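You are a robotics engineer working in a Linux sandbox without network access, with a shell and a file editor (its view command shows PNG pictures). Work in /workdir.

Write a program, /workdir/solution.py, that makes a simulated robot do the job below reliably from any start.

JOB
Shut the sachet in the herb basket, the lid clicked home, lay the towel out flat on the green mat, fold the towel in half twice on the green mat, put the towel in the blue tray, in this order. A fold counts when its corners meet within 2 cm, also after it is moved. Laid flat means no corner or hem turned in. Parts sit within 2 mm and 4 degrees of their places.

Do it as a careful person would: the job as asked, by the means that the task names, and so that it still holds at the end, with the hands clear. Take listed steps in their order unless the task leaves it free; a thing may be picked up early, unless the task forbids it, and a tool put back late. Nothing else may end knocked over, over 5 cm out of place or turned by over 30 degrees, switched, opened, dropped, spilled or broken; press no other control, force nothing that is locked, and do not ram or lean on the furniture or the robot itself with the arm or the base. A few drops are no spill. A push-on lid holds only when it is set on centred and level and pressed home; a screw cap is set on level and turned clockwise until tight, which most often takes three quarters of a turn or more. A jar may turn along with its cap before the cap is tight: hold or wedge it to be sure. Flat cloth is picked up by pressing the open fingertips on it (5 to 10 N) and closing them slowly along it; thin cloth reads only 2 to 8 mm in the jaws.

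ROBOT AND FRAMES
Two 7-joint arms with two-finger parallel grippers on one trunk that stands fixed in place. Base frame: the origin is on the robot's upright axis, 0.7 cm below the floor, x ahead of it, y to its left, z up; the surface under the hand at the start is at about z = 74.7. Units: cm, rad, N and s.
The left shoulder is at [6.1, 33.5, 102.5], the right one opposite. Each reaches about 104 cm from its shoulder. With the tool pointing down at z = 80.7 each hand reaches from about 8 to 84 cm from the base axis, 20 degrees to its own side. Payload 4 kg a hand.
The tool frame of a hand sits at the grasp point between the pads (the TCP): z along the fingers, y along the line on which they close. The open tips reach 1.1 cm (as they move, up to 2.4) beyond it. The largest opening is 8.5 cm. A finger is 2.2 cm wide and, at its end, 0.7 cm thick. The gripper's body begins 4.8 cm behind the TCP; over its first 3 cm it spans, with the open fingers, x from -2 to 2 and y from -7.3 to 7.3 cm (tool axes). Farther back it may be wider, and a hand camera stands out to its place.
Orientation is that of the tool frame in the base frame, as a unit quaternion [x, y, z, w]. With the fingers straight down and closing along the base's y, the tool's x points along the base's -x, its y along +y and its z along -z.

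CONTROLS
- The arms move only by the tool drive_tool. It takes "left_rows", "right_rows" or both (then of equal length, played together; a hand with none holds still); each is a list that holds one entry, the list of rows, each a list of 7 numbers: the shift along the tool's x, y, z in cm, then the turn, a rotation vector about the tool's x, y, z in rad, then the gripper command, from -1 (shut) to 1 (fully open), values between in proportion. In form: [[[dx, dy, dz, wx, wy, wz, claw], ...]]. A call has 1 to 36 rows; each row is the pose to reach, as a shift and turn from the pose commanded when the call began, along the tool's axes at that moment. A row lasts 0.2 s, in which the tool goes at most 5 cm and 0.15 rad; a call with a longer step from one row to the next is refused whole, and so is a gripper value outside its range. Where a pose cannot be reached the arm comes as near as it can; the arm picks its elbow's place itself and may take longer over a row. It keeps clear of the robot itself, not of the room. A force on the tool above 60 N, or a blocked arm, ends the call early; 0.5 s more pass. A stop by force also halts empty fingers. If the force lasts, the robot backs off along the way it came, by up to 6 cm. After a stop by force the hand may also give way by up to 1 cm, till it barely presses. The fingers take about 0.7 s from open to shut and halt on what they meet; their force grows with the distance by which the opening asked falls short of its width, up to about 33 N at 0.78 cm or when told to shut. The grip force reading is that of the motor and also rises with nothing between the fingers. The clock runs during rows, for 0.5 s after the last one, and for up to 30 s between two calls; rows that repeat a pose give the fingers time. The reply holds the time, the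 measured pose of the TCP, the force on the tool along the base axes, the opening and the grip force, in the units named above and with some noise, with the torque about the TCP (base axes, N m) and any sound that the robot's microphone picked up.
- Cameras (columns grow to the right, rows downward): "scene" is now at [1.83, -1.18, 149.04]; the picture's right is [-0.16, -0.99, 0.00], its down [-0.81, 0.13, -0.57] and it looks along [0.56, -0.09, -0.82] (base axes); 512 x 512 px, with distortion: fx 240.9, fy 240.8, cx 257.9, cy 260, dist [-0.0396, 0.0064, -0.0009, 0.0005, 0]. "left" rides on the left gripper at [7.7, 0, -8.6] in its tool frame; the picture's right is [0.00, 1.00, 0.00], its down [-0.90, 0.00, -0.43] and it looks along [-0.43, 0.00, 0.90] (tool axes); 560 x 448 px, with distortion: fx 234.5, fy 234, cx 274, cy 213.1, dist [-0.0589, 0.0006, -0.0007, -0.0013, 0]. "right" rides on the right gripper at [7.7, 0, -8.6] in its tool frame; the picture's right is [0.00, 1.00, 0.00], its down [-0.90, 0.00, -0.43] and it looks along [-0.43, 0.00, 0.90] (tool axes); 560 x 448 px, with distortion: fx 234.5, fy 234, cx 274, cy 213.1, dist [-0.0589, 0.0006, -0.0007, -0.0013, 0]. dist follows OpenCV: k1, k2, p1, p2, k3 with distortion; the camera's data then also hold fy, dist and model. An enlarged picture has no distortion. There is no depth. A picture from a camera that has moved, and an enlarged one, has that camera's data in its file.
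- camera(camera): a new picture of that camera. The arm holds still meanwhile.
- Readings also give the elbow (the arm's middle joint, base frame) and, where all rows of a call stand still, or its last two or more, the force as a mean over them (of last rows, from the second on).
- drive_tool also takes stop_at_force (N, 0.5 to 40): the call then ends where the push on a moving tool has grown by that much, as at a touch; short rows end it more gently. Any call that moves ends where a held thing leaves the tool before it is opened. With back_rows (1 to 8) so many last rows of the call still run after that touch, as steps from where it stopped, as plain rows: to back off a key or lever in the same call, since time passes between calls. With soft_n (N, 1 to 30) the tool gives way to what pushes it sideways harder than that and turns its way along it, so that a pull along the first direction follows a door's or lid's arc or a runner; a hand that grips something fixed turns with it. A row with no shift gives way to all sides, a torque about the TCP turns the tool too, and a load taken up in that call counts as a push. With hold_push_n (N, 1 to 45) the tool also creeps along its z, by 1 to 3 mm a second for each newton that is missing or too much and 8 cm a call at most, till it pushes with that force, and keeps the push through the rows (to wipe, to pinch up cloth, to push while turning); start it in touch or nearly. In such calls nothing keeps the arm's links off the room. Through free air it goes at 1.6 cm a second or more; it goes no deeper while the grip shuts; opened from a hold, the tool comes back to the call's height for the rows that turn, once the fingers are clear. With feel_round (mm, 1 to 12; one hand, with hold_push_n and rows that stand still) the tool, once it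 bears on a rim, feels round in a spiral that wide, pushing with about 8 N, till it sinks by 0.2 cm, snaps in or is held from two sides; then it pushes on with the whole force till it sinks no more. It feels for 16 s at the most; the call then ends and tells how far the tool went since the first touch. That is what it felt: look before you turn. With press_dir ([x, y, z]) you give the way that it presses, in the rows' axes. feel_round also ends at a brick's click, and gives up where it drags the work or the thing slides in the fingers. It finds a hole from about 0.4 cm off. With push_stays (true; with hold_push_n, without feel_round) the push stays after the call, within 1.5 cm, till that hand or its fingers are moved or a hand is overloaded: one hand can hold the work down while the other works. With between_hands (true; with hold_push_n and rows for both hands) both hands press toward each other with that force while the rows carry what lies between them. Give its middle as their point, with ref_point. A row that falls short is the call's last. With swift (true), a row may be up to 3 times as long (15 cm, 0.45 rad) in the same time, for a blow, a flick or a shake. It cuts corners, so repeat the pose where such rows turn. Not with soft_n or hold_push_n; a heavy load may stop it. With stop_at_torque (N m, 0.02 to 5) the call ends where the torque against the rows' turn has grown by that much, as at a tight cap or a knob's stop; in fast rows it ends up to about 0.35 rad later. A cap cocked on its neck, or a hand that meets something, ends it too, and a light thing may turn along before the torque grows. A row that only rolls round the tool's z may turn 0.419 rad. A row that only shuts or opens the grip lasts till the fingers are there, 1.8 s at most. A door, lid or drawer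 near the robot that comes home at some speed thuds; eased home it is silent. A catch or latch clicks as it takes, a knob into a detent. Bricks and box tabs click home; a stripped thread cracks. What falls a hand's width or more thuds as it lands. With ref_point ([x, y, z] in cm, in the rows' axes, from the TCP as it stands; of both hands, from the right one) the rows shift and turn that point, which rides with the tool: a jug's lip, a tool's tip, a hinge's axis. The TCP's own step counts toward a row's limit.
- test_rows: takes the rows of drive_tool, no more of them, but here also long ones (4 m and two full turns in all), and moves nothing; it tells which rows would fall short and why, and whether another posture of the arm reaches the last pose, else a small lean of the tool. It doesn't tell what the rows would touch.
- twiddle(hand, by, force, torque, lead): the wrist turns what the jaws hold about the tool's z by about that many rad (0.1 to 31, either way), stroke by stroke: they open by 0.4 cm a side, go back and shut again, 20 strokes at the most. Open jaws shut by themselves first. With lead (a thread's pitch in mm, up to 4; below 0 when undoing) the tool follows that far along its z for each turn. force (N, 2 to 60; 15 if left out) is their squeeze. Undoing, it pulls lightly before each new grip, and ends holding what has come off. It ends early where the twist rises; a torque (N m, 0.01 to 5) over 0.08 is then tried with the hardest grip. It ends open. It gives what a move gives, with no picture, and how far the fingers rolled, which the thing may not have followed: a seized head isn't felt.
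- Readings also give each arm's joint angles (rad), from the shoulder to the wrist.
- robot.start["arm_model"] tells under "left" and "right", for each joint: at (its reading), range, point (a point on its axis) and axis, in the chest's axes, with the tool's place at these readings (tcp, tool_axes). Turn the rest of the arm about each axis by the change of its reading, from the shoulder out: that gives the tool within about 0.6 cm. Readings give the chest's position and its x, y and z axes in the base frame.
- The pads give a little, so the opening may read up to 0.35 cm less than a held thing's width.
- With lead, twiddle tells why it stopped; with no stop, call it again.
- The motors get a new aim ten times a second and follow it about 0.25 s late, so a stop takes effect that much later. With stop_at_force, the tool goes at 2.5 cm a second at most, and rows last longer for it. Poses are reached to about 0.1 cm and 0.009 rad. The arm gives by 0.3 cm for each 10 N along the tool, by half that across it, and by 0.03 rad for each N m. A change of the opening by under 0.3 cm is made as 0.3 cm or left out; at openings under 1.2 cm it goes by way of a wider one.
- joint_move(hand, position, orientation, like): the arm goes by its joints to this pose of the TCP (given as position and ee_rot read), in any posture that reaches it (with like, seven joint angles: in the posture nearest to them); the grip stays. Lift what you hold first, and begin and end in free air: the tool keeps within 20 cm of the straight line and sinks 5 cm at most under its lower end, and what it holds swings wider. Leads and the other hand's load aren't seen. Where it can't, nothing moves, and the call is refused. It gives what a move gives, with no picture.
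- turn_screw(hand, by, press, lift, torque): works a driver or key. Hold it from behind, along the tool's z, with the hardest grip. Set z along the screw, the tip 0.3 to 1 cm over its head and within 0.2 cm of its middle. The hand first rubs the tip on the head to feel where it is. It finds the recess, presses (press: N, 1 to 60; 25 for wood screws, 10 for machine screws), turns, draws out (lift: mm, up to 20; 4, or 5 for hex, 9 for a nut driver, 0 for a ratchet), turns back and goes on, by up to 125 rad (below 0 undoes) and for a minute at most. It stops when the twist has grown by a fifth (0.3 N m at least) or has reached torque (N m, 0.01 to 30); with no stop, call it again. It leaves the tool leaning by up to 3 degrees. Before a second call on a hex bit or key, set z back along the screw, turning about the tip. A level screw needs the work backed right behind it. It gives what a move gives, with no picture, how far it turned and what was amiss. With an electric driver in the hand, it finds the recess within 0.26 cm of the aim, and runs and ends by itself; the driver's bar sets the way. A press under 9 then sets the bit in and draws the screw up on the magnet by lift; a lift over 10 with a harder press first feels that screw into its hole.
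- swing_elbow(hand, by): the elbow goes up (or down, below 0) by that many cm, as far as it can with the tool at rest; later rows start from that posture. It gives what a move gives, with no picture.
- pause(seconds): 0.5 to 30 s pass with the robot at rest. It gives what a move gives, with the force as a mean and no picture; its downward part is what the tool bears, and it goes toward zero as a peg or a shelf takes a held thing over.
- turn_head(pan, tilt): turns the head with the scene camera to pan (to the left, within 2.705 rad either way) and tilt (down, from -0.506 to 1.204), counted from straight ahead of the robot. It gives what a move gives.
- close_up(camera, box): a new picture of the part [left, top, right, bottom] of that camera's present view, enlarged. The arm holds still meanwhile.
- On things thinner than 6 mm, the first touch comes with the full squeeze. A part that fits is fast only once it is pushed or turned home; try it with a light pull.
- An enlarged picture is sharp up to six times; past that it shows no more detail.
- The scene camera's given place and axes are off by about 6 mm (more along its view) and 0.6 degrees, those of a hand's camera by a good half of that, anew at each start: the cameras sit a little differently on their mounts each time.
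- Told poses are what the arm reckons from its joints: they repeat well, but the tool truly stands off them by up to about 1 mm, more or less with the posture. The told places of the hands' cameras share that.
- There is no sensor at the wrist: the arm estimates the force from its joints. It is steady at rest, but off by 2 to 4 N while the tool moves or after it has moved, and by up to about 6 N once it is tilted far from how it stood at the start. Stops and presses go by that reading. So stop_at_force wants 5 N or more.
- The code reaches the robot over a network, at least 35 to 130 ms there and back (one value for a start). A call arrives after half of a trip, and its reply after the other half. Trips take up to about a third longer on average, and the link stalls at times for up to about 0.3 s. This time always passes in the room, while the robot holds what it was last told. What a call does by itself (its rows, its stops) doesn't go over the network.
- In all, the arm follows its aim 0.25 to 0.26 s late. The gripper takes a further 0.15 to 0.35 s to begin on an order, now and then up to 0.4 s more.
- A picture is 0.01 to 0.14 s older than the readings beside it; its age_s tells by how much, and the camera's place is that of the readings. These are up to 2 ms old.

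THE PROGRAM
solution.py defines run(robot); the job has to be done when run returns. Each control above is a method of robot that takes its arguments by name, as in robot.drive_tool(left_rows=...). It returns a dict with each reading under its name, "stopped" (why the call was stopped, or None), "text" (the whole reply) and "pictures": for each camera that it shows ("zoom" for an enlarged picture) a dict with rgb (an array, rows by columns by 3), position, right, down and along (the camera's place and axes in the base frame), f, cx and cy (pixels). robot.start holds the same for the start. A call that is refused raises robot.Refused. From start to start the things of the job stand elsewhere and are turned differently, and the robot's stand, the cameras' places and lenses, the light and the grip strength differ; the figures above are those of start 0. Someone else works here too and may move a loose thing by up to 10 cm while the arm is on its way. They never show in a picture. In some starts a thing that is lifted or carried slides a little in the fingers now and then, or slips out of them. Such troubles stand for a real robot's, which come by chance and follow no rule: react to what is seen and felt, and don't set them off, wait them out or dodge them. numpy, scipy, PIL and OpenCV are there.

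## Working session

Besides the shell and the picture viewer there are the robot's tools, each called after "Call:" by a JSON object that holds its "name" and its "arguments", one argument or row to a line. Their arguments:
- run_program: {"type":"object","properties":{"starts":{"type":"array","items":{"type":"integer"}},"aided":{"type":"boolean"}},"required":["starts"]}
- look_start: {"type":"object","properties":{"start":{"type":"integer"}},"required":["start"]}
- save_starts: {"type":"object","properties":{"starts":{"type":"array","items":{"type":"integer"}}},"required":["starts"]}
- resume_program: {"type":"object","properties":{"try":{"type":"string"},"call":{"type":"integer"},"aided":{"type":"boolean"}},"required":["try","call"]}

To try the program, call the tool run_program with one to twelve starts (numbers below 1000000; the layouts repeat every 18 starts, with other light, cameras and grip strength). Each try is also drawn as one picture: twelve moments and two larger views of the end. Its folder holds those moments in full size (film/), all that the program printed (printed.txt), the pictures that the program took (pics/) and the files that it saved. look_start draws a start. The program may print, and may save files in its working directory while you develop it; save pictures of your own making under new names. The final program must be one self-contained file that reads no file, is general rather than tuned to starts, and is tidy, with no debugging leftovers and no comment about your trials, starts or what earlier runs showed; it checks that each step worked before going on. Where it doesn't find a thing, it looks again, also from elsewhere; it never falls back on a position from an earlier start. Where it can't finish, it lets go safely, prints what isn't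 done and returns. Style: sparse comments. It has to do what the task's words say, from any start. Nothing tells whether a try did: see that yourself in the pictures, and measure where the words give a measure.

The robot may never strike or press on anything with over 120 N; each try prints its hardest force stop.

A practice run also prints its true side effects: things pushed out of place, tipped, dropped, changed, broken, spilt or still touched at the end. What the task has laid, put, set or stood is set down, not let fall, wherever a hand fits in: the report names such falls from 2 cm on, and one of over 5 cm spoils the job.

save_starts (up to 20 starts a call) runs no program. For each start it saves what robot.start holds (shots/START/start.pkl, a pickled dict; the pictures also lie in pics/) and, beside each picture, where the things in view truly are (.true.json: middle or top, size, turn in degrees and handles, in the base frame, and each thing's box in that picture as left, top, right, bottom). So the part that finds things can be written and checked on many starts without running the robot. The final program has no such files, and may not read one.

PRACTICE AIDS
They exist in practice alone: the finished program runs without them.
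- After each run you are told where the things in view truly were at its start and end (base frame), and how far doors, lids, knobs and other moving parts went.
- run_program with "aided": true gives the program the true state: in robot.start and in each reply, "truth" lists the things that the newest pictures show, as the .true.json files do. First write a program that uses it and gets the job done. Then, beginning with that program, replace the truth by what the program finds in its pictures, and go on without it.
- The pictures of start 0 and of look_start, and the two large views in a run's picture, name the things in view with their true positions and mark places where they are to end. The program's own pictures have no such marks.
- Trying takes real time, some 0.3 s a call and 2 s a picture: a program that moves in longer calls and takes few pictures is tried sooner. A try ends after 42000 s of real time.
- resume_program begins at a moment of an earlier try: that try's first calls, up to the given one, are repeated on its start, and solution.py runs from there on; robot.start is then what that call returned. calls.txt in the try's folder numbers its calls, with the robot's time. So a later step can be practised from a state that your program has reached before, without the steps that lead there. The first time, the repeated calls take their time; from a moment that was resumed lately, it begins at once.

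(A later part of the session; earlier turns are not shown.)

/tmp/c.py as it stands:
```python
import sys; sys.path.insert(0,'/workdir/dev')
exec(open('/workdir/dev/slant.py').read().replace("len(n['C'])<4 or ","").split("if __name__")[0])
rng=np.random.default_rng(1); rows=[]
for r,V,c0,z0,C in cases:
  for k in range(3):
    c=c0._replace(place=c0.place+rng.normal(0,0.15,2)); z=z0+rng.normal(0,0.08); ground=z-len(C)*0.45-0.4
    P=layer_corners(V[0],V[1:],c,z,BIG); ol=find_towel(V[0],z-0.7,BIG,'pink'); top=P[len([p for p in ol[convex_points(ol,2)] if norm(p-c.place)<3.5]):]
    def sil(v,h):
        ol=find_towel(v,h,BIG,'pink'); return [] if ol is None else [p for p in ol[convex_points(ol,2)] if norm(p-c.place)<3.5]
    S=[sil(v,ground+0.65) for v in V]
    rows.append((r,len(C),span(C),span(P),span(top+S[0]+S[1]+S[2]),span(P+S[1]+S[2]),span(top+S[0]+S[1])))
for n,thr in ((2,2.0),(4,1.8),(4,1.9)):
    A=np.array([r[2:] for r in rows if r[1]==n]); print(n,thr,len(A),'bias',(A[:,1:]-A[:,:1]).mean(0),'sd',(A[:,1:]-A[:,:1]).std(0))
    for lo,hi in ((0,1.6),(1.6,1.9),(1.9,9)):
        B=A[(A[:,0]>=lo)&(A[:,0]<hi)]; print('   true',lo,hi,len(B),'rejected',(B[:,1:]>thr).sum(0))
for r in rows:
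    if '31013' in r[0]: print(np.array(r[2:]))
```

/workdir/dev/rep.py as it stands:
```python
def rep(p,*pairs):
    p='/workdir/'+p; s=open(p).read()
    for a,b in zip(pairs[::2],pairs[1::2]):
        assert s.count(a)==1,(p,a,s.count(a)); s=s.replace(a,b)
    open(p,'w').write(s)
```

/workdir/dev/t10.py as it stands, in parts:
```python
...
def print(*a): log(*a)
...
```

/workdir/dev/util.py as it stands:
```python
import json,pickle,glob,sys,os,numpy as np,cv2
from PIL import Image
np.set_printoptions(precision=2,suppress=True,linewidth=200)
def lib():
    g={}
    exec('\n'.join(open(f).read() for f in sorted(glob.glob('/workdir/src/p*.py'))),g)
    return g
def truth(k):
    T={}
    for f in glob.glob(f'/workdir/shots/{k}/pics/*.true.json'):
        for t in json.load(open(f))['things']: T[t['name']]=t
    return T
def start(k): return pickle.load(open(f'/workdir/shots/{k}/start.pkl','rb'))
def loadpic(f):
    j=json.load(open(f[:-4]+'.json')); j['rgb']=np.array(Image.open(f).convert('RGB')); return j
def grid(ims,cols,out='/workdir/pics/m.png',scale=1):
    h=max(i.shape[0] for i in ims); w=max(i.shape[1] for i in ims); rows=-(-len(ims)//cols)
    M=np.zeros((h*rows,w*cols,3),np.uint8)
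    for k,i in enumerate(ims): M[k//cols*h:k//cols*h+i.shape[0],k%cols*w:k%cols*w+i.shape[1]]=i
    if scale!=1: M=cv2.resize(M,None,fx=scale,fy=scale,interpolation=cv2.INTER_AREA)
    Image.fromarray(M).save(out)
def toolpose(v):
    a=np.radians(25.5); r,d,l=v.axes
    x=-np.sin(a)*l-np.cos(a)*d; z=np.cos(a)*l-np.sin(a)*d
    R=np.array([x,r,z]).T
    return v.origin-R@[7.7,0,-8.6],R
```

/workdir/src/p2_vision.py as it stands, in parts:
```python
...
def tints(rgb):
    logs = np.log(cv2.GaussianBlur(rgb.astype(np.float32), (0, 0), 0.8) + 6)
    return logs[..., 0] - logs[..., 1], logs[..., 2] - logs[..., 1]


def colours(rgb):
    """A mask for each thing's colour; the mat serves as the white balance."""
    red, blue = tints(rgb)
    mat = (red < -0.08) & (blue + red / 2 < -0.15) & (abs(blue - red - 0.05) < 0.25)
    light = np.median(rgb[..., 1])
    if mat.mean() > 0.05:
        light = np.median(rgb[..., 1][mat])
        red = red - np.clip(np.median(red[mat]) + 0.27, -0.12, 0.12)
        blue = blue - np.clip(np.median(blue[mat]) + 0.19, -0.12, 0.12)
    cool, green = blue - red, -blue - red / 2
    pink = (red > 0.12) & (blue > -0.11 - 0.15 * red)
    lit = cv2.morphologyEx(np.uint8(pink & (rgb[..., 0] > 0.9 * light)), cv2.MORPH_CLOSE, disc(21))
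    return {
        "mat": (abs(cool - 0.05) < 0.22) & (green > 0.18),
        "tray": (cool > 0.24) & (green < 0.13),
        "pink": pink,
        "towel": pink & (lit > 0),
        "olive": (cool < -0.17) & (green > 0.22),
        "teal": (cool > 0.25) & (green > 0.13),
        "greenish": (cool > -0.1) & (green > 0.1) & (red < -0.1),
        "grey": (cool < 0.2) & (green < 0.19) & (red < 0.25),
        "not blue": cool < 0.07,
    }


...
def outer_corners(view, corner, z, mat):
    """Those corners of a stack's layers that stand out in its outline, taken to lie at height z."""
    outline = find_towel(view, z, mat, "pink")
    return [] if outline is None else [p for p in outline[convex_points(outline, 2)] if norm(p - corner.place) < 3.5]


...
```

```bash
cd /workdir; sed -n '/^def tints/,/^$/p' src/p2_vision.py; cat > dev/cast.py <<'E'
import sys; sys.path.insert(0,'/workdir/dev')
from corn import *
from multiprocessing import Pool
def one(f):
    rgb=np.array(Image.open(f).convert('RGB')); red,blue=tints(rgb)
    mat=(red<-0.08)&(blue+red/2<-0.15)&(abs(blue-red-0.05)<0.25)
    if mat.mean()<0.1: return None
    mr,mb=np.median(red[mat]),np.median(blue[mat]); t=(red>mr+0.3)&(blue>mb+0.06)&(rgb[...,0]>60)
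    if t.mean()<0.1: return None
    return f,mr,mb,np.median(red[t]),np.median(blue[t]),(colours(rgb)['pink']&t).sum()/t.sum(),np.median(rgb[...,0][t])
fs=[]
for d in sorted(glob.glob('/workdir/runs/0[78]*')):
    p=sorted(glob.glob(d+'/pics/*.png'),key=lambda p:int(os.path.basename(p).split('_')[0]))[17:]
    for cam in ('left','right','scene'): fs+=[b for a,b in zip(p,p[1:]) if cam in a and 'zoom' in b][:3:2]
R=[r for r in Pool(8).map(one,fs) if r]; A=np.array([r[1:] for r in R])
q=[0,1,5,50,95,99,100]; print(len(R))
for n,v in dict(mat_red=A[:,0],mat_blue=A[:,1],towel_red=A[:,2],diff=A[:,2]-A[:,0],bdiff=A[:,3]-A[:,1]).items(): print(n,np.percentile(v,q))
for r in sorted(R,key=lambda r:r[3]-max(r[1]+0.27,-0.12))[:10]: print(r[0][14:],np.array(r[1:]))
E
python3 dev/cast.py
```

```text
def tints(rgb):
    logs = np.log(cv2.GaussianBlur(rgb.astype(np.float32), (0, 0), 0.8) + 6)
    return logs[..., 0] - logs[..., 1], logs[..., 2] - logs[..., 1]

569
mat_red [-0.37 -0.35 -0.31 -0.24 -0.18 -0.15 -0.11]
mat_blue [-0.28 -0.27 -0.25 -0.2  -0.13 -0.09 -0.07]
towel_red [0.04 0.18 0.24 0.32 0.37 0.4  0.44]
diff [0.32 0.4  0.52 0.56 0.58 0.59 0.59]
bdiff [0.16 0.16 0.16 0.17 0.19 0.19 0.19]
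075_start134/pics/223_zoom.png [ -0.28  -0.13   0.04   0.03   0.26 254.  ]
075_start134/pics/217_zoom.png [ -0.27  -0.13   0.07   0.03   0.09 255.  ]
075_start129/pics/107_zoom.png [ -0.22  -0.19   0.15  -0.01   0.32 254.  ]
078_start999985/pics/183_zoom.png [ -0.2   -0.26   0.18  -0.07   0.33 255.  ]
076_start129/pics/107_zoom.png [ -0.22  -0.19   0.17  -0.01   0.47 254.  ]
075_start129/pics/071_zoom.png [ -0.22  -0.18   0.18  -0.     0.57 254.  ]
076_start129/pics/072_zoom.png [ -0.22  -0.18   0.18  -0.     0.59 254.  ]
072_start109/pics/270_zoom.png [ -0.21  -0.21   0.27  -0.03   0.98 254.  ]
072_start100/pics/189_zoom.png [ -0.25  -0.17   0.25   0.     1.   231.  ]
078_start999985/pics/177_zoom.png [ -0.2   -0.25   0.31  -0.07   1.   242.  ]
```

```bash
cd /workdir; cat > dev/cast2.py <<'E'
import sys; sys.path.insert(0,'/workdir/dev')
from corn import *
from multiprocessing import Pool
def one(f):
    rgb=np.array(Image.open(f).convert('RGB')); red,blue=tints(rgb)
    mat=(red<-0.08)&(blue+red/2<-0.15)&(abs(blue-red-0.05)<0.25); w=np.s_[60:200,200:350]
    return f,np.median(red[w]),np.median(blue[w]),np.median((blue-red)[w]),mat[w].mean(),mat.mean()
fs={}
for d in sorted(glob.glob('/workdir/runs/0[4-8]*')):
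    p=sorted(glob.glob(d+'/pics/*.png'),key=lambda p:int(os.path.basename(p).split('_')[0]))[3:9]
    for a,b in zip(p,p[1:]):
        if 'zoom' in b and 'scene' not in a: fs[d.split('start')[1],a[-8:]]=a
R=Pool(8).map(one,list(fs.values())); A=np.array([r[1:] for r in R]); print(len(R))
for n,v in zip(('red','blue','cool'),A.T): print(n,np.percentile(v,[0,1,5,50,95,99,100]),v.std().round(3))
S=sorted(R,key=lambda r:r[3])
for r in S[:4]+S[-5:]: print(r[0][14:],np.array(r[1:]))
for f in sorted(glob.glob('/workdir/runs/083_start2014/pics/*.png'),key=lambda p:int(os.path.basename(p).split('_')[0])):
    if 864<=int(os.path.basename(f).split('_')[0])<=878 or f.endswith('019_right.png'):
        rgb=loadpic(f)['rgb']; red,blue=tints(rgb); m=red<-0.25; t=(red>-0.05)&(rgb[...,0]>110)
        print(f[-13:],np.round([np.median(red[m]),np.median(blue[m]),np.median(red[t]),np.median(blue[t]),one(f)[5],colours(rgb)['towel'][t].mean()],2))
E
python3 dev/cast2.py 2>/dev/null
```

```text
337
red [-0.44 -0.35 -0.3  -0.24 -0.18 -0.15  0.35] 0.051
blue [-0.28 -0.27 -0.25 -0.19 -0.13 -0.1  -0.01] 0.037
cool [-0.37 -0.11 -0.06  0.05  0.17  0.22  0.35] 0.073
047_start15/pics/190_zoom.png [ 0.35 -0.01 -0.37  0.    0.68]
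083_start2002/pics/010_left.png [-0.1  -0.24 -0.14  0.92  0.49]
052_start6/pics/019_right.png [-0.14 -0.25 -0.11  0.99  0.55]
064_start50/pics/010_left.png [-0.17 -0.28 -0.11  1.    0.63]
064_start56/pics/019_right.png [-0.32 -0.1   0.21  1.    0.69]
072_start78/pics/010_left.png [-0.33 -0.11  0.22  1.    0.7 ]
075_start126/pics/018_right.png [-0.35 -0.13  0.22  1.    0.65]
073_start96/pics/010_left.png [-0.31 -0.08  0.23  1.    0.63]
083_start2014/pics/019_right.png [-0.44 -0.09  0.35  0.    0.09]
019_right.png [-0.45 -0.09   nan   nan  0.09   nan]
870_right.png [-0.45 -0.09  0.14  0.08  0.02  0.88]
/871_zoom.png [-0.43 -0.09  0.14  0.08  0.01  0.97]
873_right.png [-0.44 -0.09  0.13  0.07  0.01  0.77]
/874_zoom.png [-0.43 -0.09  0.13  0.07  0.01  0.8 ]
876_right.png [-0.44 -0.09  0.12  0.07  0.01  0.31]
/877_zoom.png [-0.44 -0.09  0.12  0.07  0.01  0.28]
```

```bash
cd /workdir; cp -r src dev/src_v6; PYTHONPATH=dev python3 - <<'E'
from rep import rep
rep('src/p2_vision.py','mat = (red < -0.08) & (blue + red / 2 < -0.15) & (abs(blue - red - 0.05) < 0.25)',
'''greens = (red < 0) & (blue + red / 2 < -0.15)
    mat = greens if greens.mean() > 0.3 else greens & (red < -0.08) & (abs(blue - red - 0.05) < 0.25)''',
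'np.median(red[mat]) + 0.27, -0.12, 0.12)','np.median(red[mat]) + 0.27, -0.22, 0.2)',
'''    pink = (red > 0.12) & (blue > -0.11 - 0.15 * red)
''','''    pinkish = (red > 0.05) & (blue > -0.11 - 0.15 * red)
    pink = pinkish & (red > 0.12)
''','"pink": pink,','"pinkish": pinkish,','mat, "pink")','mat, "pinkish")')
E
cat > /tmp/d.py <<'E'
import sys; sys.path.insert(0,'/workdir/dev')
from corn import *
from multiprocessing import Pool
def one(f):
    rgb=np.array(Image.open(f).convert('RGB')); red,blue=tints(rgb)
    greens=(red<0)&(blue+red/2<-0.15); old=greens&(red<-0.08)&(abs(blue-red-0.05)<0.25); new=greens if greens.mean()>0.3 else old
    wb=lambda m,lo,hi:np.array([np.clip(np.median(red[m])+0.27,lo,hi),np.clip(np.median(blue[m])+0.19,-0.12,0.12)]) if m.mean()>0.05 else np.zeros(2)
    return f,*(wb(new,-0.22,0.2)-wb(old,-0.12,0.12)),greens.mean(),old.mean()
fs=[f for f in glob.glob('/workdir/runs/08[23]*/pics/*.png')+glob.glob('/workdir/runs/07[68]*/pics/*.png') if 'start2014' not in f]
R=Pool(8).map(one,fs,50); A=np.array([r[1:] for r in R]); print(len(R),np.percentile(abs(A[:,:2]).max(1),[50,90,99,99.9,100]).round(3))
for r in sorted(R,key=lambda r:-max(abs(r[1]),abs(r[2])))[:6]: print(r[0][14:],np.array(r[1:]))
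print('most non-mat green',(A[:,2]-A[:,3]).max())
E
python3 /tmp/d.py; python3 dev/checks.py 083_start2014 73.3 | tr ';' '\n' | grep ' 4' | tr '\n' ';'; echo; sed -i "s/'pink'/'pinkish'/g" /tmp/c.py dev/slant.py; python3 /tmp/c.py
```

```text
4706 [0.   0.   0.01 0.04 0.05]
083_start2002/pics/216_zoom.png [0.05 0.   0.39 0.33]
083_start2002/pics/213_zoom.png [0.05 0.   0.39 0.33]
083_start2002/pics/215_left.png [0.05 0.   0.11 0.09]
083_start2002/pics/010_left.png [0.04 0.   0.56 0.49]
082_start720017/pics/254_zoom.png [0.04 0.   0.19 0.15]
083_start2002/pics/138_left.png [0.04 0.   0.56 0.48]
most non-mat green 0.18602728731942209
 254_right 4 0.0 0.5 0.5 0.5; 278_right 4 0.0 0.5 0.5 0.5; 483_left 2 1.6 1.6 1.6 1.6; 492_right 2 0.7 1.2 1.2 1.2; 525_right 4 1.1 1.4 1.4 1.4; 549_right 4 1.1 1.3 1.3 1.5; 698_right 4 0.0 0.5 0.5 0.5; 722_right 4 0.0 0.4 0.4 0.4; 870_right 4 0.0 0.1 0.2 0.3; 894_right 4 0.0 0.2 0.2 0.3; 1070_right 4 1.0 1.0 1.0 1.2; 1094_right 4 1.0 1.0 1.0 1.0; 1269_right 4 0.0 0.9 0.9 0.9; 1293_right 4 0.0 0.9 0.9 0.9; 1504_right 4 1.1 1.7 1.7 1.7; 1526_right 4T 1.0 1.2 1.3 1.4; 1683_right 4 0.0 0.9 1.0 1.0; 1707_right 4 0.0 1.1 1.1 1.1;
2 2.0 84 bias [0.02 0.26 0.27 0.15] sd [0.36 0.37 0.37 0.34]
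   true 0 1.6 42 rejected [0 0 0 0]
   true 1.6 1.9 24 rejected [14 21 21 18]
   true 1.9 9 18 rejected [18 18 18 18]
4 1.8 219 bias [-0.35 -0.09 -0.09 -0.22] sd [0.43 0.39 0.39 0.4 ]
   true 0 1.6 150 rejected [ 0 11 10  2]
   true 1.6 1.9 51 rejected [0 5 1 4]
   true 1.9 9 18 rejected [ 8 15 15 11]
4 1.9 219 bias [-0.35 -0.09 -0.09 -0.22] sd [0.43 0.39 0.39 0.4 ]
   true 0 1.6 150 rejected [0 7 5 2]
   true 1.6 1.9 51 rejected [0 3 0 2]
   true 1.9 9 18 rejected [ 8 15 15 11]
[2.18 2.14 2.28 2.28 2.2 ]
[2.18 2.1  2.29 2.29 2.21]
[2.18 0.18 2.1  2.1  0.11]
```

```bash
cd /workdir; ls; wc -l src/*.py; diff <(cat src/p*.py) solution.py
```

```text
dev
pics
runs
shots
solution.py
src
start0
  287 src/p1_core.py
  271 src/p2_vision.py
  246 src/p3_basket.py
  452 src/p4_towel.py
   14 src/p5_main.py
 1270 total
312,313c312
<     greens = (red < 0) & (blue + red / 2 < -0.15)
<     mat = greens if greens.mean() > 0.3 else greens & (red < -0.08) & (abs(blue - red - 0.05) < 0.25)
---
>     mat = (red < -0.08) & (blue + red / 2 < -0.15) & (abs(blue - red - 0.05) < 0.25)
317c316
<         red = red - np.clip(np.median(red[mat]) + 0.27, -0.22, 0.2)
---
>         red = red - np.clip(np.median(red[mat]) + 0.27, -0.12, 0.12)
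320,321c319
<     pinkish = (red > 0.05) & (blue > -0.11 - 0.15 * red)
<     pink = pinkish & (red > 0.12)
---
>     pink = (red > 0.12) & (blue > -0.11 - 0.15 * red)
326c324
<         "pinkish": pinkish,
---
>         "pink": pink,
530c528
<     outline = find_towel(view, z, mat, "pinkish")
---
>     outline = find_towel(view, z, mat, "pink")
```

```bash
cd /workdir; cat src/p4_towel.py | head -520
```

```text
Grip = collections.namedtuple("Grip", "corner edge yaw inset layers")


class TowelWork:
    """Spreads the towel, folds it twice and lays it in the tray."""

    SIZE = np.array([39.7, 29.6])
    HALF, QUARTER = np.array([40.3, 15.6]), np.array([21.3, 16.2])
    LAYER = 0.45
    CORNER_GAPS = {2: 2.0, 4: 1.8}  # by layers: the widest gap allowed, less where some corners are hidden
    BITES = {1: (3.0, 0.45), 2: (4.2, 0.8), 4: (6.6, 1.45)}  # by layers: how far in and how high a finger pins them

    def __init__(self, bench):
        self.bench = bench
        self.site, self.out = self.choose_site()
        self.along = left_of(self.out)
        self.tried = []
        self.moves = []
        self.drift = np.zeros(2)
        self.rounds = iter(range(70))

    def choose_site(self):
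        """Middle and outward axis of a place for the flat towel: on the mat, off the tray, within reach."""
        mat, tray = self.bench.mat, self.bench.tray_outline()

        def merit(x, y, turn):
            middle = np.array([x, y])
            far_left, near_left, near_right, far_right = box = rectangle(middle, towards(turn), self.SIZE[::-1])
            room = min(*(min(depth_in(mat, p), -depth_in(tray, p) - 2) for p in box),
                       *(-depth_in(box, p) - 2 for p in tray))
            wrists = {"left": (far_left + [5, 0], near_left, near_right + [5, -10]), "right": (far_right, middle)}
            spans = np.array([norm(p - shoulder(hand)[:2]) for hand in SIDE for p in wrists[hand]])
            margins = np.r_[(room - 3.5) / 1.5, (71 - spans) / 1.5, (spans - 30) / 3]
            return -np.exp(-margins).sum() - turn ** 2

        x, y, turn = max(itertools.product(range(42, 66), range(-10, 40, 2), np.arange(-0.4, 0.41, 0.1)),
                         key=lambda option: merit(*option))
        return np.array([x, y], float), towards(turn)

    def spot(self, out, along, height):
        return at(self.site - self.drift + self.out * out + self.along * along, self.bench.z + height)

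    def survey(self, height=LAYER):
        bench = self.bench
        bench.park()
        z = bench.z + height
        for view in bench.scene_views(self.site):
            outline = find_towel(view, z, bench.mat)
            if outline is not None:
                around = [at(p + 5 * d, z) for p in outline[::10] for d in COMPASS[::12]]
                outline = find_towel(bench.zoom("scene", view, around), z, bench.mat)
            if outline is not None:
                return outline
        raise Trouble("the towel isn't to be seen")

    def corner_near(self, hand, grip):
        """The grip's corner as the hand's camera sees it."""
        view, z, place = self.bench.look(hand), self.bench.z + self.LAYER, grip.corner.place
        outline = find_towel(view, z, self.bench.mat)
        fingers = view.project(self.bench.tips(hand))[1]
        corners = [c for c in ([] if outline is None else corners_of(outline))
                   if norm(c.place - place) < 6 and 12 < view.project(at(c.place, z))[1] < fingers - 22]
        if not corners:
            raise Trouble("the towel isn't where it was")
        corner = min(corners, key=lambda c: c.flaw + norm(c.place - place) / 2)
        return corner if grip.layers == 1 else outermost(outline, corner, grip.edge)

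    def pin_of(self, grip):
        """Where the inner finger pins the cloth, and the way in from the edge."""
        inward = way_in(grip.corner, grip.edge)
        inset = max(grip.inset, 2.4 / np.tan(np.clip(grip.corner.angle, 0.7, 1.5)))
        return grip.corner.place + inset * grip.edge + self.BITES[grip.layers][0] * inward, inward

    def sweep(self, hand, grip):
        """Poses in which one fingertip rests on the cloth while the other sweeps its edge in along the ground."""
        (pin, inward), (depth, height) = self.pin_of(grip), self.BITES[grip.layers]
        pin = at(pin, self.bench.ground(pin) + height)
        sideways = least_lean(hand, [pin, pin + UP * 6], grip.yaw, inward * 0.2, level=True) - inward * 0.2
        poses = []
        for opening in np.arange(depth + 1.2, height + 0.75, -0.4):
            lean = sideways + inward * np.arcsin(height / (opening + 0.7))
            q = tips_at(pin + UP * 1.1 * np.sin(norm(sideways)), grip.yaw, lean, opening)
            closing = tool_axes(q)[:, 1]
            poses.append(moved(q, -closing * np.copysign(opening / 2, closing[:2] @ inward)))
        return poses

    def best_grip(self, hand, corner, edge, turn, inset):
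        """The grip at a corner that leaves room for a later turn, and its ease."""
        def room(grip):
            poses = self.sweep(hand, grip)
            after = 2.2 - abs(grip.yaw + turn - heading(outward(hand, self.spot(0, 18 * SIDE[hand], 0))))
            reach = min(ease(hand, moved(poses[0], UP * 4)), ease(hand, poses[-1]), 0.55 - norm(poses[0][4:6]))
            before = 2.25 - abs(grip.yaw - heading(outward(hand, corner.place)))
            return min(reach, before, after, 0.05) - 0.01 * (towards(grip.yaw) @ edge)

        grip = max((Grip(corner, edge, heading(edge) + k * PI, inset, 1) for k in (-1, 0, 1)), key=room)
        return grip, room(grip)

    def lookout(self, hand, place, yaw):
        return over_view(reaching(hand, at(place - 6 * towards(yaw), self.bench.z + 9), yaw, opening=5), place)

    def inspect(self, grips):
        """The grips with their corners as seen from straight above."""
        for _ in range(3):
            self.bench.move({hand: [self.lookout(hand, grip.corner.place, grip.yaw)] for hand, grip in grips.items()})
            seen = {hand: grip._replace(corner=self.corner_near(hand, grip)) for hand, grip in grips.items()}
            if all(norm(seen[hand].corner.place - grips[hand].corner.place) < 2.5 for hand in grips):
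                return seen
            grips = seen
        raise Trouble("the towel's corner isn't clear")

    def take(self, grips):
        bench = self.bench
        sweeps = {hand: self.sweep(hand, grip) for hand, grip in grips.items()}
        bench.move({hand: [moved(poses[0], UP * h) for h in (6, 2.5)] for hand, poses in sweeps.items()})
        for hand, poses in sweeps.items():
            bench.go(hand, moved(poses[0], -UP * 0.4), step=0.4, stop_at_force=6)
            level = bench.position(hand)[2] - poses[0][2] - 0.1
            sweeps[hand] = [moved(q, UP * level) for q in poses]
        bench.drive(sweeps)
        bench.grip(0, *grips)
        self.check_hold(grips)

    def check_hold(self, grips):
        if any(self.bench.opening(hand) < 0.18 * grip.layers for hand, grip in grips.items()):
            raise Trouble("the towel isn't in the fingers")

    def carry(self, grips, ways, turn=0.0, lean=(0, 0)):
        self.bench.move({hand: [reaching(hand, p, grips[hand].yaw + turn, lean) for p in way]
                         for hand, way in ways.items()}, step=3)
        self.check_hold(grips)

    def release(self, hands, away):
        bench = self.bench
        bench.grip(5, *hands)
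        poses = {hand: bench.pose(hand) for hand in hands}
        with contextlib.suppress(Trouble):
            bench.move({hand: [reaching(hand, bench.tips(hand) + at(away, 2.5), q[3], q[4:6], 5)]
                        for hand, q in poses.items()}, step=1.5)

    def staleness(self, corner):
        return 1.5 * sum(norm(corner.place - place) < 3 for place in self.tried)

    def free_corners(self, outline):
        """The corners that can be pinched without catching the tray's wall."""
        return [c for c in corners_of(outline) if depth_in(self.bench.tray_outline(2), c.place) < 0
                and depth_in(self.bench.tray_outline(3), c.place + 3 * c.inward) < 0]

    def fetch(self, outline):
        """Pinches the towel well away from its edges, the tray's wall and the basket, and brings it to the site."""
        bench = self.bench
        places = ((a + b) / 2 for a, b in itertools.combinations(outline[::15], 2))
        place = max(places, key=lambda p: min(depth_in(outline, p), abs(depth_in(bench.tray_outline(), p)) - 3,
                                              norm(p - bench.basket[:2]) - 8))
        hand = min(SIDE, key=lambda hand: norm(place - shoulder(hand)[:2]))
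        yaw = heading(outward(hand, place))
        lean = least_lean(hand, [at(place, bench.z + h) for h in (0, 14)], yaw)
        bench.go(hand, *(tips_at(at(place, bench.z + h), yaw, lean, 6) for h in (14, 6)))
        bench.go(hand, tips_at(at(place, bench.z), yaw, lean, 6), step=0.4, stop_at_force=7)
        bench.drive({hand: [tips_at(bench.tips(hand), yaw, lean, opening) for opening in np.arange(5.6, 1.3, -0.4)]})
        bench.grip(0, hand)
        grips = {hand: Grip(None, None, yaw, 0, 1)}
        self.moves, self.tried = [], []
        self.carry(grips, {hand: [at(place, bench.z + h) for h in (20, 40)]})
        self.carry(grips, {hand: [self.spot(0, -12, 40), self.spot(0, 4, 3)]})
        self.release(grips, self.along * 2)

    def drag_out(self, outline):
        """Hangs the towel from one corner and draws it out over the mat, which leaves another corner at its tail."""
        middle = outline.mean(axis=0)
        drawn = {("drag",): self.along, ("drag", "diagonal"): self.out}.get(tuple(self.moves))
        options = []
        for corner, hand in itertools.product(self.free_corners(outline), SIDE):
            offset = middle - corner.place
            prominence = min(norm(offset), 15) if drawn is None else offset @ drawn
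            cost = corner.flaw - prominence / 8 + self.staleness(corner) + 2 * (hand == "right")
            turns = wrap(heading(-self.along) - heading(corner.inward)) + 2 * PI * np.arange(-1, 2)
            for edge, turn in itertools.product(edges_of(corner), turns):
                grip, room = self.best_grip(hand, corner, edge, turn, 1.9)
                options.append((cost + abs(turn) / 20 - 20 * min(room, 0) - room, hand, grip, turn))
        _, hand, grip, turn = min(options, key=lambda option: option[0])
        self.tried.append(grip.corner.place)
        grips = self.inspect({hand: grip})
        self.take(grips)
        self.moves = []
        self.carry(grips, {hand: [at((grip.corner.place + middle) / 2, self.bench.z + 25)]})
        first, last = (-19, min(28, 15 + depth_in(self.bench.mat, self.spot(3, 20, 0)))) if hand == "left" else (-12, 6)
        way = [self.spot(9 - 8 * u, first + (last - first) * u, h) for u, h in ((0, 51), (0.2, 43), (0.55, 22), (1, 1.2))]
        for part in (way[:1], way[1:]):
            self.carry(grips, {hand: part}, turn)
        self.release(grips, self.along * 2)
        self.moves, self.tried = ["drag"], []

    def pairs(self, outline):
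        """Pairs of corners that span a long edge or a diagonal, with their cost."""
        corners = [c for c in self.free_corners(outline) if c.angle < 2.2 and c.flaw < 2.5]
        edge_tries = 5 if area(outline) > 0.75 * self.SIZE.prod() else 2
        for a, b in itertools.permutations(corners, 2):
            gap, way = norm(b.place - a.place), unit(b.place - a.place)
            across = (outline - a.place) @ left_of(way)
            if across.max() < -across.min():
                continue
            cost = a.flaw + b.flaw + self.staleness(a) + self.staleness(b)
            askew = np.arccos(np.clip([edges_of(a)[0] @ way, -edges_of(b)[1] @ way], -1, 1))
            if (-5.5 < gap - self.SIZE[0] < 2 and across.max() > 20
                    and min(4 * askew + [a.flaw, b.flaw]) < 1.8 and askew.max() < 0.85):
                if self.moves.count("edge") < edge_tries:
                    yield cost - across.min() / 8 + abs(gap - self.SIZE[0]) / 3, a, b, "edge"
            elif -7.5 < gap - norm(self.SIZE) < 4 and self.moves == ["drag"]:
                yield cost + 4 + abs(gap - norm(self.SIZE)) / 8, a, b, "diagonal"

    def pair_grips(self, left, right, span):
        """Both hands' grips and the turn that brings them side by side; None if out of reach."""
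        line = unit(left.place - right.place)
        turn = wrap(heading(self.along) - heading(line))
        grips = {}
        for hand, corner in (("left", left), ("right", right)):
            # A diagonal is held beside its corners, so that they stay clear of the crease.
            offset = -1.9 * SIDE[hand] * line if span == "edge" else corner.flanks[int(hand == "left")]
            grips[hand], room = self.best_grip(hand, corner, unit(offset), turn, norm(offset))
            if room < -0.04 or line[1] < -0.1:
                return None
        return grips, turn

    def lay_out(self, grips, turn, span, middle):
        """Hangs the towel between both hands and draws it out over the site."""
        self.tried += [grip.corner.place for grip in grips.values()]
        grips = self.inspect(grips)
        self.take(grips)
        self.moves.append(span)
        left, right = (grip.corner.place for grip in grips.values())
        held = {hand: self.bench.tips(hand) for hand in SIDE}
        slack = (self.SIZE[0] if span == "edge" else norm(self.SIZE)) - norm(left - right)
        half = (norm(held["left"] - held["right"]) + np.clip(slack, -1, 3)) / 2
        self.carry(grips, {hand: [p + UP * 22] for hand, p in held.items()})
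        side = np.copysign(1, (middle - left) @ left_of(right - left)) if span == "edge" else -1
        profile = {"edge": ((20, 31), (13, 24), (-2, 10), (-12, 0.9)),
                   "diagonal": ((19, 37), (19, 31), (6, 25), (-6, 10), (-16, 0.9))}[span]
        self.carry(grips, {hand: [self.spot(side * out, half * SIDE[hand], h) for out, h in profile] for hand in SIDE}, turn)
        self.release(grips, -side * self.out)
        self.tried = [self.spot(-side * 14.5, (half + 2) * SIDE[hand], 0)[:2] for hand in SIDE] if span == "edge" else []

    def spread(self, outline):
        if not self.free_corners(outline):
            return self.fetch(outline)
        for cost, a, b, span in sorted(self.pairs(outline), key=lambda pair: pair[0]):
            plan = self.pair_grips(a, b, span) or self.pair_grips(b, a, span)
            if cost < 8 and plan:
                return self.lay_out(*plan, span, outline.mean(axis=0))
        return self.drag_out(outline)

    def flat_edges(self, outline):
        """Grips at the near and the far edge if the towel lies flat on the mat within reach, else None."""
        quad = quadrilateral(outline, self.SIZE)
        if quad is None or any(c.flaw > 1.3 for c in quad):
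            return None
        plans = [self.pair_grips(*pair, "edge") for pair in (quad[:2], quad[:1:-1])]
        if not all(plans) or abs(plans[0][1]) > 0.35 or any(depth_in(self.bench.mat, c.place) < 1 for c in quad):
            if "edge" in self.moves:
                self.drift = np.clip(self.drift + 0.7 * (outline.mean(axis=0) - self.site), -3, 3)
            return None
        near, far = (self.inspect(grips) for grips, _ in plans)
        corners = [grip.corner for grip in (near["left"], near["right"], far["right"], far["left"])]
        lengths = [norm(a.place - b.place) for a, b in zip(corners, corners[1:] + corners[:1])]
        return (near, far) if abs(lengths - np.tile(self.SIZE, 2)).max() < 1.3 else None

    def lay_flat(self):
        for _ in self.rounds:
            try:
                outline = self.survey()
                edges = self.flat_edges(outline)
                if edges:
                    self.moves, self.tried = [], []
                    return edges
                self.spread(outline)
            except Trouble as trouble:
                print(f"{trouble}; trying again")
                self.recover()
        raise Trouble("the towel won't lie flat")

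    def fold(self, grips, targets, way, top, height, tilt):
        """Carries the held corners over in an arc and lays them on the targets."""
        bench = self.bench
        ways = {hand: [] for hand in grips}
        for (hand, grip), k in itertools.product(grips.items(), range(1, 9)):
            start, held = bench.pose(hand), bench.tips(hand)[:2]
            offset = held - grip.corner.place
            end = targets[hand] + offset - 2 * (offset @ way) * way
            u = (1 - np.cos(PI * k / 8)) / 4 + k / 16
            rise = 0.5 + (height - 0.5) * u + top * abs(np.sin(PI * k / 8)) ** 0.8
            lean = start[4:6] * max(0, 1 - k / 4) - way * tilt * max(0, k - 2) / 6
            ways[hand].append(reaching(hand, at(held + (end - held) * u, bench.z + rise), start[3], lean))
        bench.move(ways, step=3)
        self.check_hold(grips)

    def fold_lengthwise(self, near, far):
        along = unit(sum(SIDE[hand] * grip.corner.place for grips in (near, far) for hand, grip in grips.items()))
        way = left_of(along)
        skew = np.mean([far[hand].corner.place - near[hand].corner.place for hand in SIDE], axis=0) @ along
        self.take(far)
        # The upper layer gains length on the inside of the next fold, so it starts a little back.
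        targets = {hand: near[hand].corner.place + (skew / 2 - back) * along - short * way
                   for hand, back, short in (("left", 1.3, 0.5), ("right", 0.45, -0.3))}
        self.fold(far, targets, way, 9, 1.8, 0.35)
        self.release(far, way)

    def folded_corners(self, size, height, spare_width):
        outline = self.survey(height)
        quad = quadrilateral(outline, size)
        if quad is None or bounding_box(outline)[2][1] > size[1] + spare_width:
            raise Trouble("the towel isn't folded evenly")
        return quad

    def check_corners(self, hand, corner, layers):
        """Measures how far apart the layers' corners lie."""
        bench = self.bench
        z = bench.ground(corner.place) + layers * self.LAYER + 0.4
        ahead = heading(outward(hand, corner.place))
        yaw = ahead + wrap(heading(left_of(corner.inward)) - ahead, PI)
        around = [at(corner.place + 3 * corner.inward + 6 * d, z) for d in COMPASS]
        views = []
        for aside in (0, 6, 11):
            bench.go(hand, self.lookout(hand, corner.place - aside * corner.inward, yaw))
            views.append(bench.zoom(hand, bench.look(hand), around))
        places = layer_corners(views[0], views[1:], corner, z, bench.mat)
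        if layers > 2:
            places += [p for view in views[1:] for p in outer_corners(view, corner, z - 1.55, bench.mat)]
        if any(norm(a - b) > self.CORNER_GAPS[layers] for a, b in itertools.combinations(places, 2)):
            raise Trouble("the towel's corners don't meet")

    def short_ends(self):
        near_left, near_right, _, _ = self.folded_corners(self.HALF, 0.8, 0.65)
        out = left_of(unit(near_right.place - near_left.place))
        grips = self.inspect({hand: Grip(corner, out, heading(out), 5.5, 2)
                              for hand, corner in zip(SIDE, (near_left, near_right))})
        for hand, grip in grips.items():
            self.check_corners(hand, grip.corner, 2)
        return grips.values()

    def fold_across(self, grip, target):
        way = unit(target.corner.place - grip.corner.place)
        self.bench.park("right")
        self.take({"left": grip})
        # The upper layers creep outward when the stack is carried, so they land a little short.
        self.fold({"left": grip}, {"left": target.corner.place - 0.6 * way + 0.25 * grip.edge}, way, 13, 2.8, 0.5)
        self.release(["left"], 6 * way)

    def square_up(self, hand, corner, edge):
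        """Taps the layers that stand out at the open end back into line with the others."""
        bench, way = self.bench, -left_of(edge)
        ahead = heading(outward(hand, corner.place))
        yaw = ahead + wrap(heading(way) - ahead, PI)
        corner = self.inspect({hand: Grip(corner, edge, yaw, 0, 4)})[hand].corner
        above, ready, beside, home = (
            reaching(hand, at(corner.place + 1.1 * edge + s * way, bench.ground(corner.place) + h), yaw)
            for s, h in ((2.3, 9), (2.3, 4.5), (2.3, 0.6), (-0.5, 0.6)))
        bench.grip(0, hand)
        bench.go(hand, above, ready)
        bench.go(hand, beside, step=0.5, stop_at_force=8)
        if bench.position(hand)[2] < beside[2] + 0.3:
            bench.go(hand, home, beside, step=0.5, stop_at_force=10)
        bench.go(hand, above)
        return corner

    def tray_plans(self, grip):
        """For each way along the tray that the towel can be drawn out: its merit, the turn and where the fingers end."""
        bench = self.bench
        inward = self.pin_of(grip)[1]

        def room(middle, way):
            track = rectangle(middle - 1.2 * way, way, self.QUARTER + [5.6, 0])
            walls = min(depth_in(bench.tray_outline(-0.5), p) for p in track)
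            return min(walls, -depth_in(track, bench.basket) - 2.8, 2.5) - norm(middle - bench.tray) / 8

        spots = [bench.tray + a * bench.tray_axis + b * left_of(bench.tray_axis)
                 for a in np.arange(-7, 7.1, 0.25) for b in range(-3, 4)]
        for way in (bench.tray_axis, -bench.tray_axis):
            middle = max(spots, key=lambda p: room(p, way))
            turn = wrap(heading(-way) - heading(inward))
            end = (middle + (self.QUARTER[0] / 2 - self.BITES[4][0]) * way
                   + (grip.inset - self.QUARTER[1] / 2) * towards(heading(grip.edge) + turn))
            reach = min(ease("right", reaching("right", at(end - 18 * way, bench.z + 25), grip.yaw + turn)),
                        ease("right", tips_at(at(end + 3 * way, bench.z + 4), grip.yaw + turn)))
            yield room(middle, way) + 5 * min(reach, 0.08) - abs(turn) / 2, turn, end, way

    def open_end(self):
        near_left, corner, _, _ = self.folded_corners(self.QUARTER, 1.5, 1.8)
        self.bench.inspect_tray("right")
        out = left_of(unit(corner.place - near_left.place))
        corner = self.square_up("right", corner, out)
        self.check_corners("right", corner, 4)
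        return self.inspect({"right": Grip(corner, out, heading(out), 5.5, 4)})

    def put_away(self, grips):
        bench, hand = self.bench, "right"
        _, turn, end, way = max(self.tray_plans(grips[hand]), key=lambda plan: plan[0])
        pin, inward = self.pin_of(grips[hand])
        self.take(grips)
        thickness = bench.opening(hand)
        if thickness < 1.6 - 0.012 * bench.state[hand + "_gripper_force"]:
            raise Trouble("the fingers missed a layer of the towel")
        self.carry(grips, {hand: [at(pin + s * inward, bench.z + h) for s, h in ((2, 9), (8, 17), (8, 25))]},
                   lean=0.4 * inward)
        profile = ((18, 25), (18, 17), (13, 13), (6, 7.5), (0, 3.2), (-0.7, 2.0))
        self.carry(grips, {hand: [at(end - s * way, bench.z + h) for s, h in profile]}, turn)
        if bench.opening(hand) < thickness - 0.45:
            raise Trouble("a layer of the towel slipped out")
        # One finger stays on the towel while the other lets its end spread out, then slides it clear of the wall.
        q = bench.pose(hand)
        wide = self.BITES[4][0] + 1
        steps = [(min(opening, wide), 0) for opening in range(2, 11)] + [(wide, back) for back in (0.8, 1.6, 2.4)]
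        bench.drive({hand: [tips_at(at(end + way * (opening / 2 - back), bench.z + 2.0), q[3], q[4:6], opening)
                            for opening, back in steps]})
        with contextlib.suppress(Trouble):
            bench.go(hand, moved(bench.pose(hand), UP * 7))
        return end + self.BITES[4][0] * way - grips[hand].inset * towards(heading(grips[hand].edge) + turn)

    def check_tray(self, open_corner):
        outline = self.survey(2.0)
        if min(depth_in(self.bench.tray_outline(), p) for p in outline) < -2:
            raise Trouble("the towel isn't in the tray")
        *_, size = box = bounding_box(outline)
        if abs(size - self.QUARTER).max() > 2.5 or area(outline) < 0.87 * size.prod():
            raise Trouble("the towel didn't stay folded")
        place, a, b, _ = sorted(rectangle(*box), key=lambda p: norm(p - open_corner))
        self.check_corners("right", Corner(place, unit(unit(a - place) + unit(b - place)), PI / 2, 0, None), 4)

    def recover(self):
        """Lowers a held towel onto the mat, lets go and brings the arms back to their usual posture."""
        bench = self.bench
        ways = {}
        for hand in SIDE:
            tips, yaw = bench.tips(hand), bench.pose(hand)[3]
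            over_tray = depth_in(bench.tray_outline(3), tips) > 0
            place, top = (self.spot(0, -8, 0), max(tips[2], bench.z + 25)) if over_tray else (tips, tips[2])
            if bench.asked[hand] == 0 and bench.opening(hand) > 0.15 and top > bench.z + 6:
                ways[hand] = [reaching(hand, p, yaw) for p in (at(tips, top), at(place, top), at(place, bench.z + 5))]
        if ways:
            with contextlib.suppress(Trouble):
                bench.move(ways, step=3)
        bench.grip(5, *SIDE)
        bench.park()

    def attempt(self):
        self.fold_lengthwise(*self.lay_flat())
        self.fold_across(*persist(self.short_ends, self.recover, 2))
        self.check_tray(self.put_away(persist(self.open_end, self.recover, 2)))

    def run(self):
        persist(self.attempt, self.recover, 8)
```

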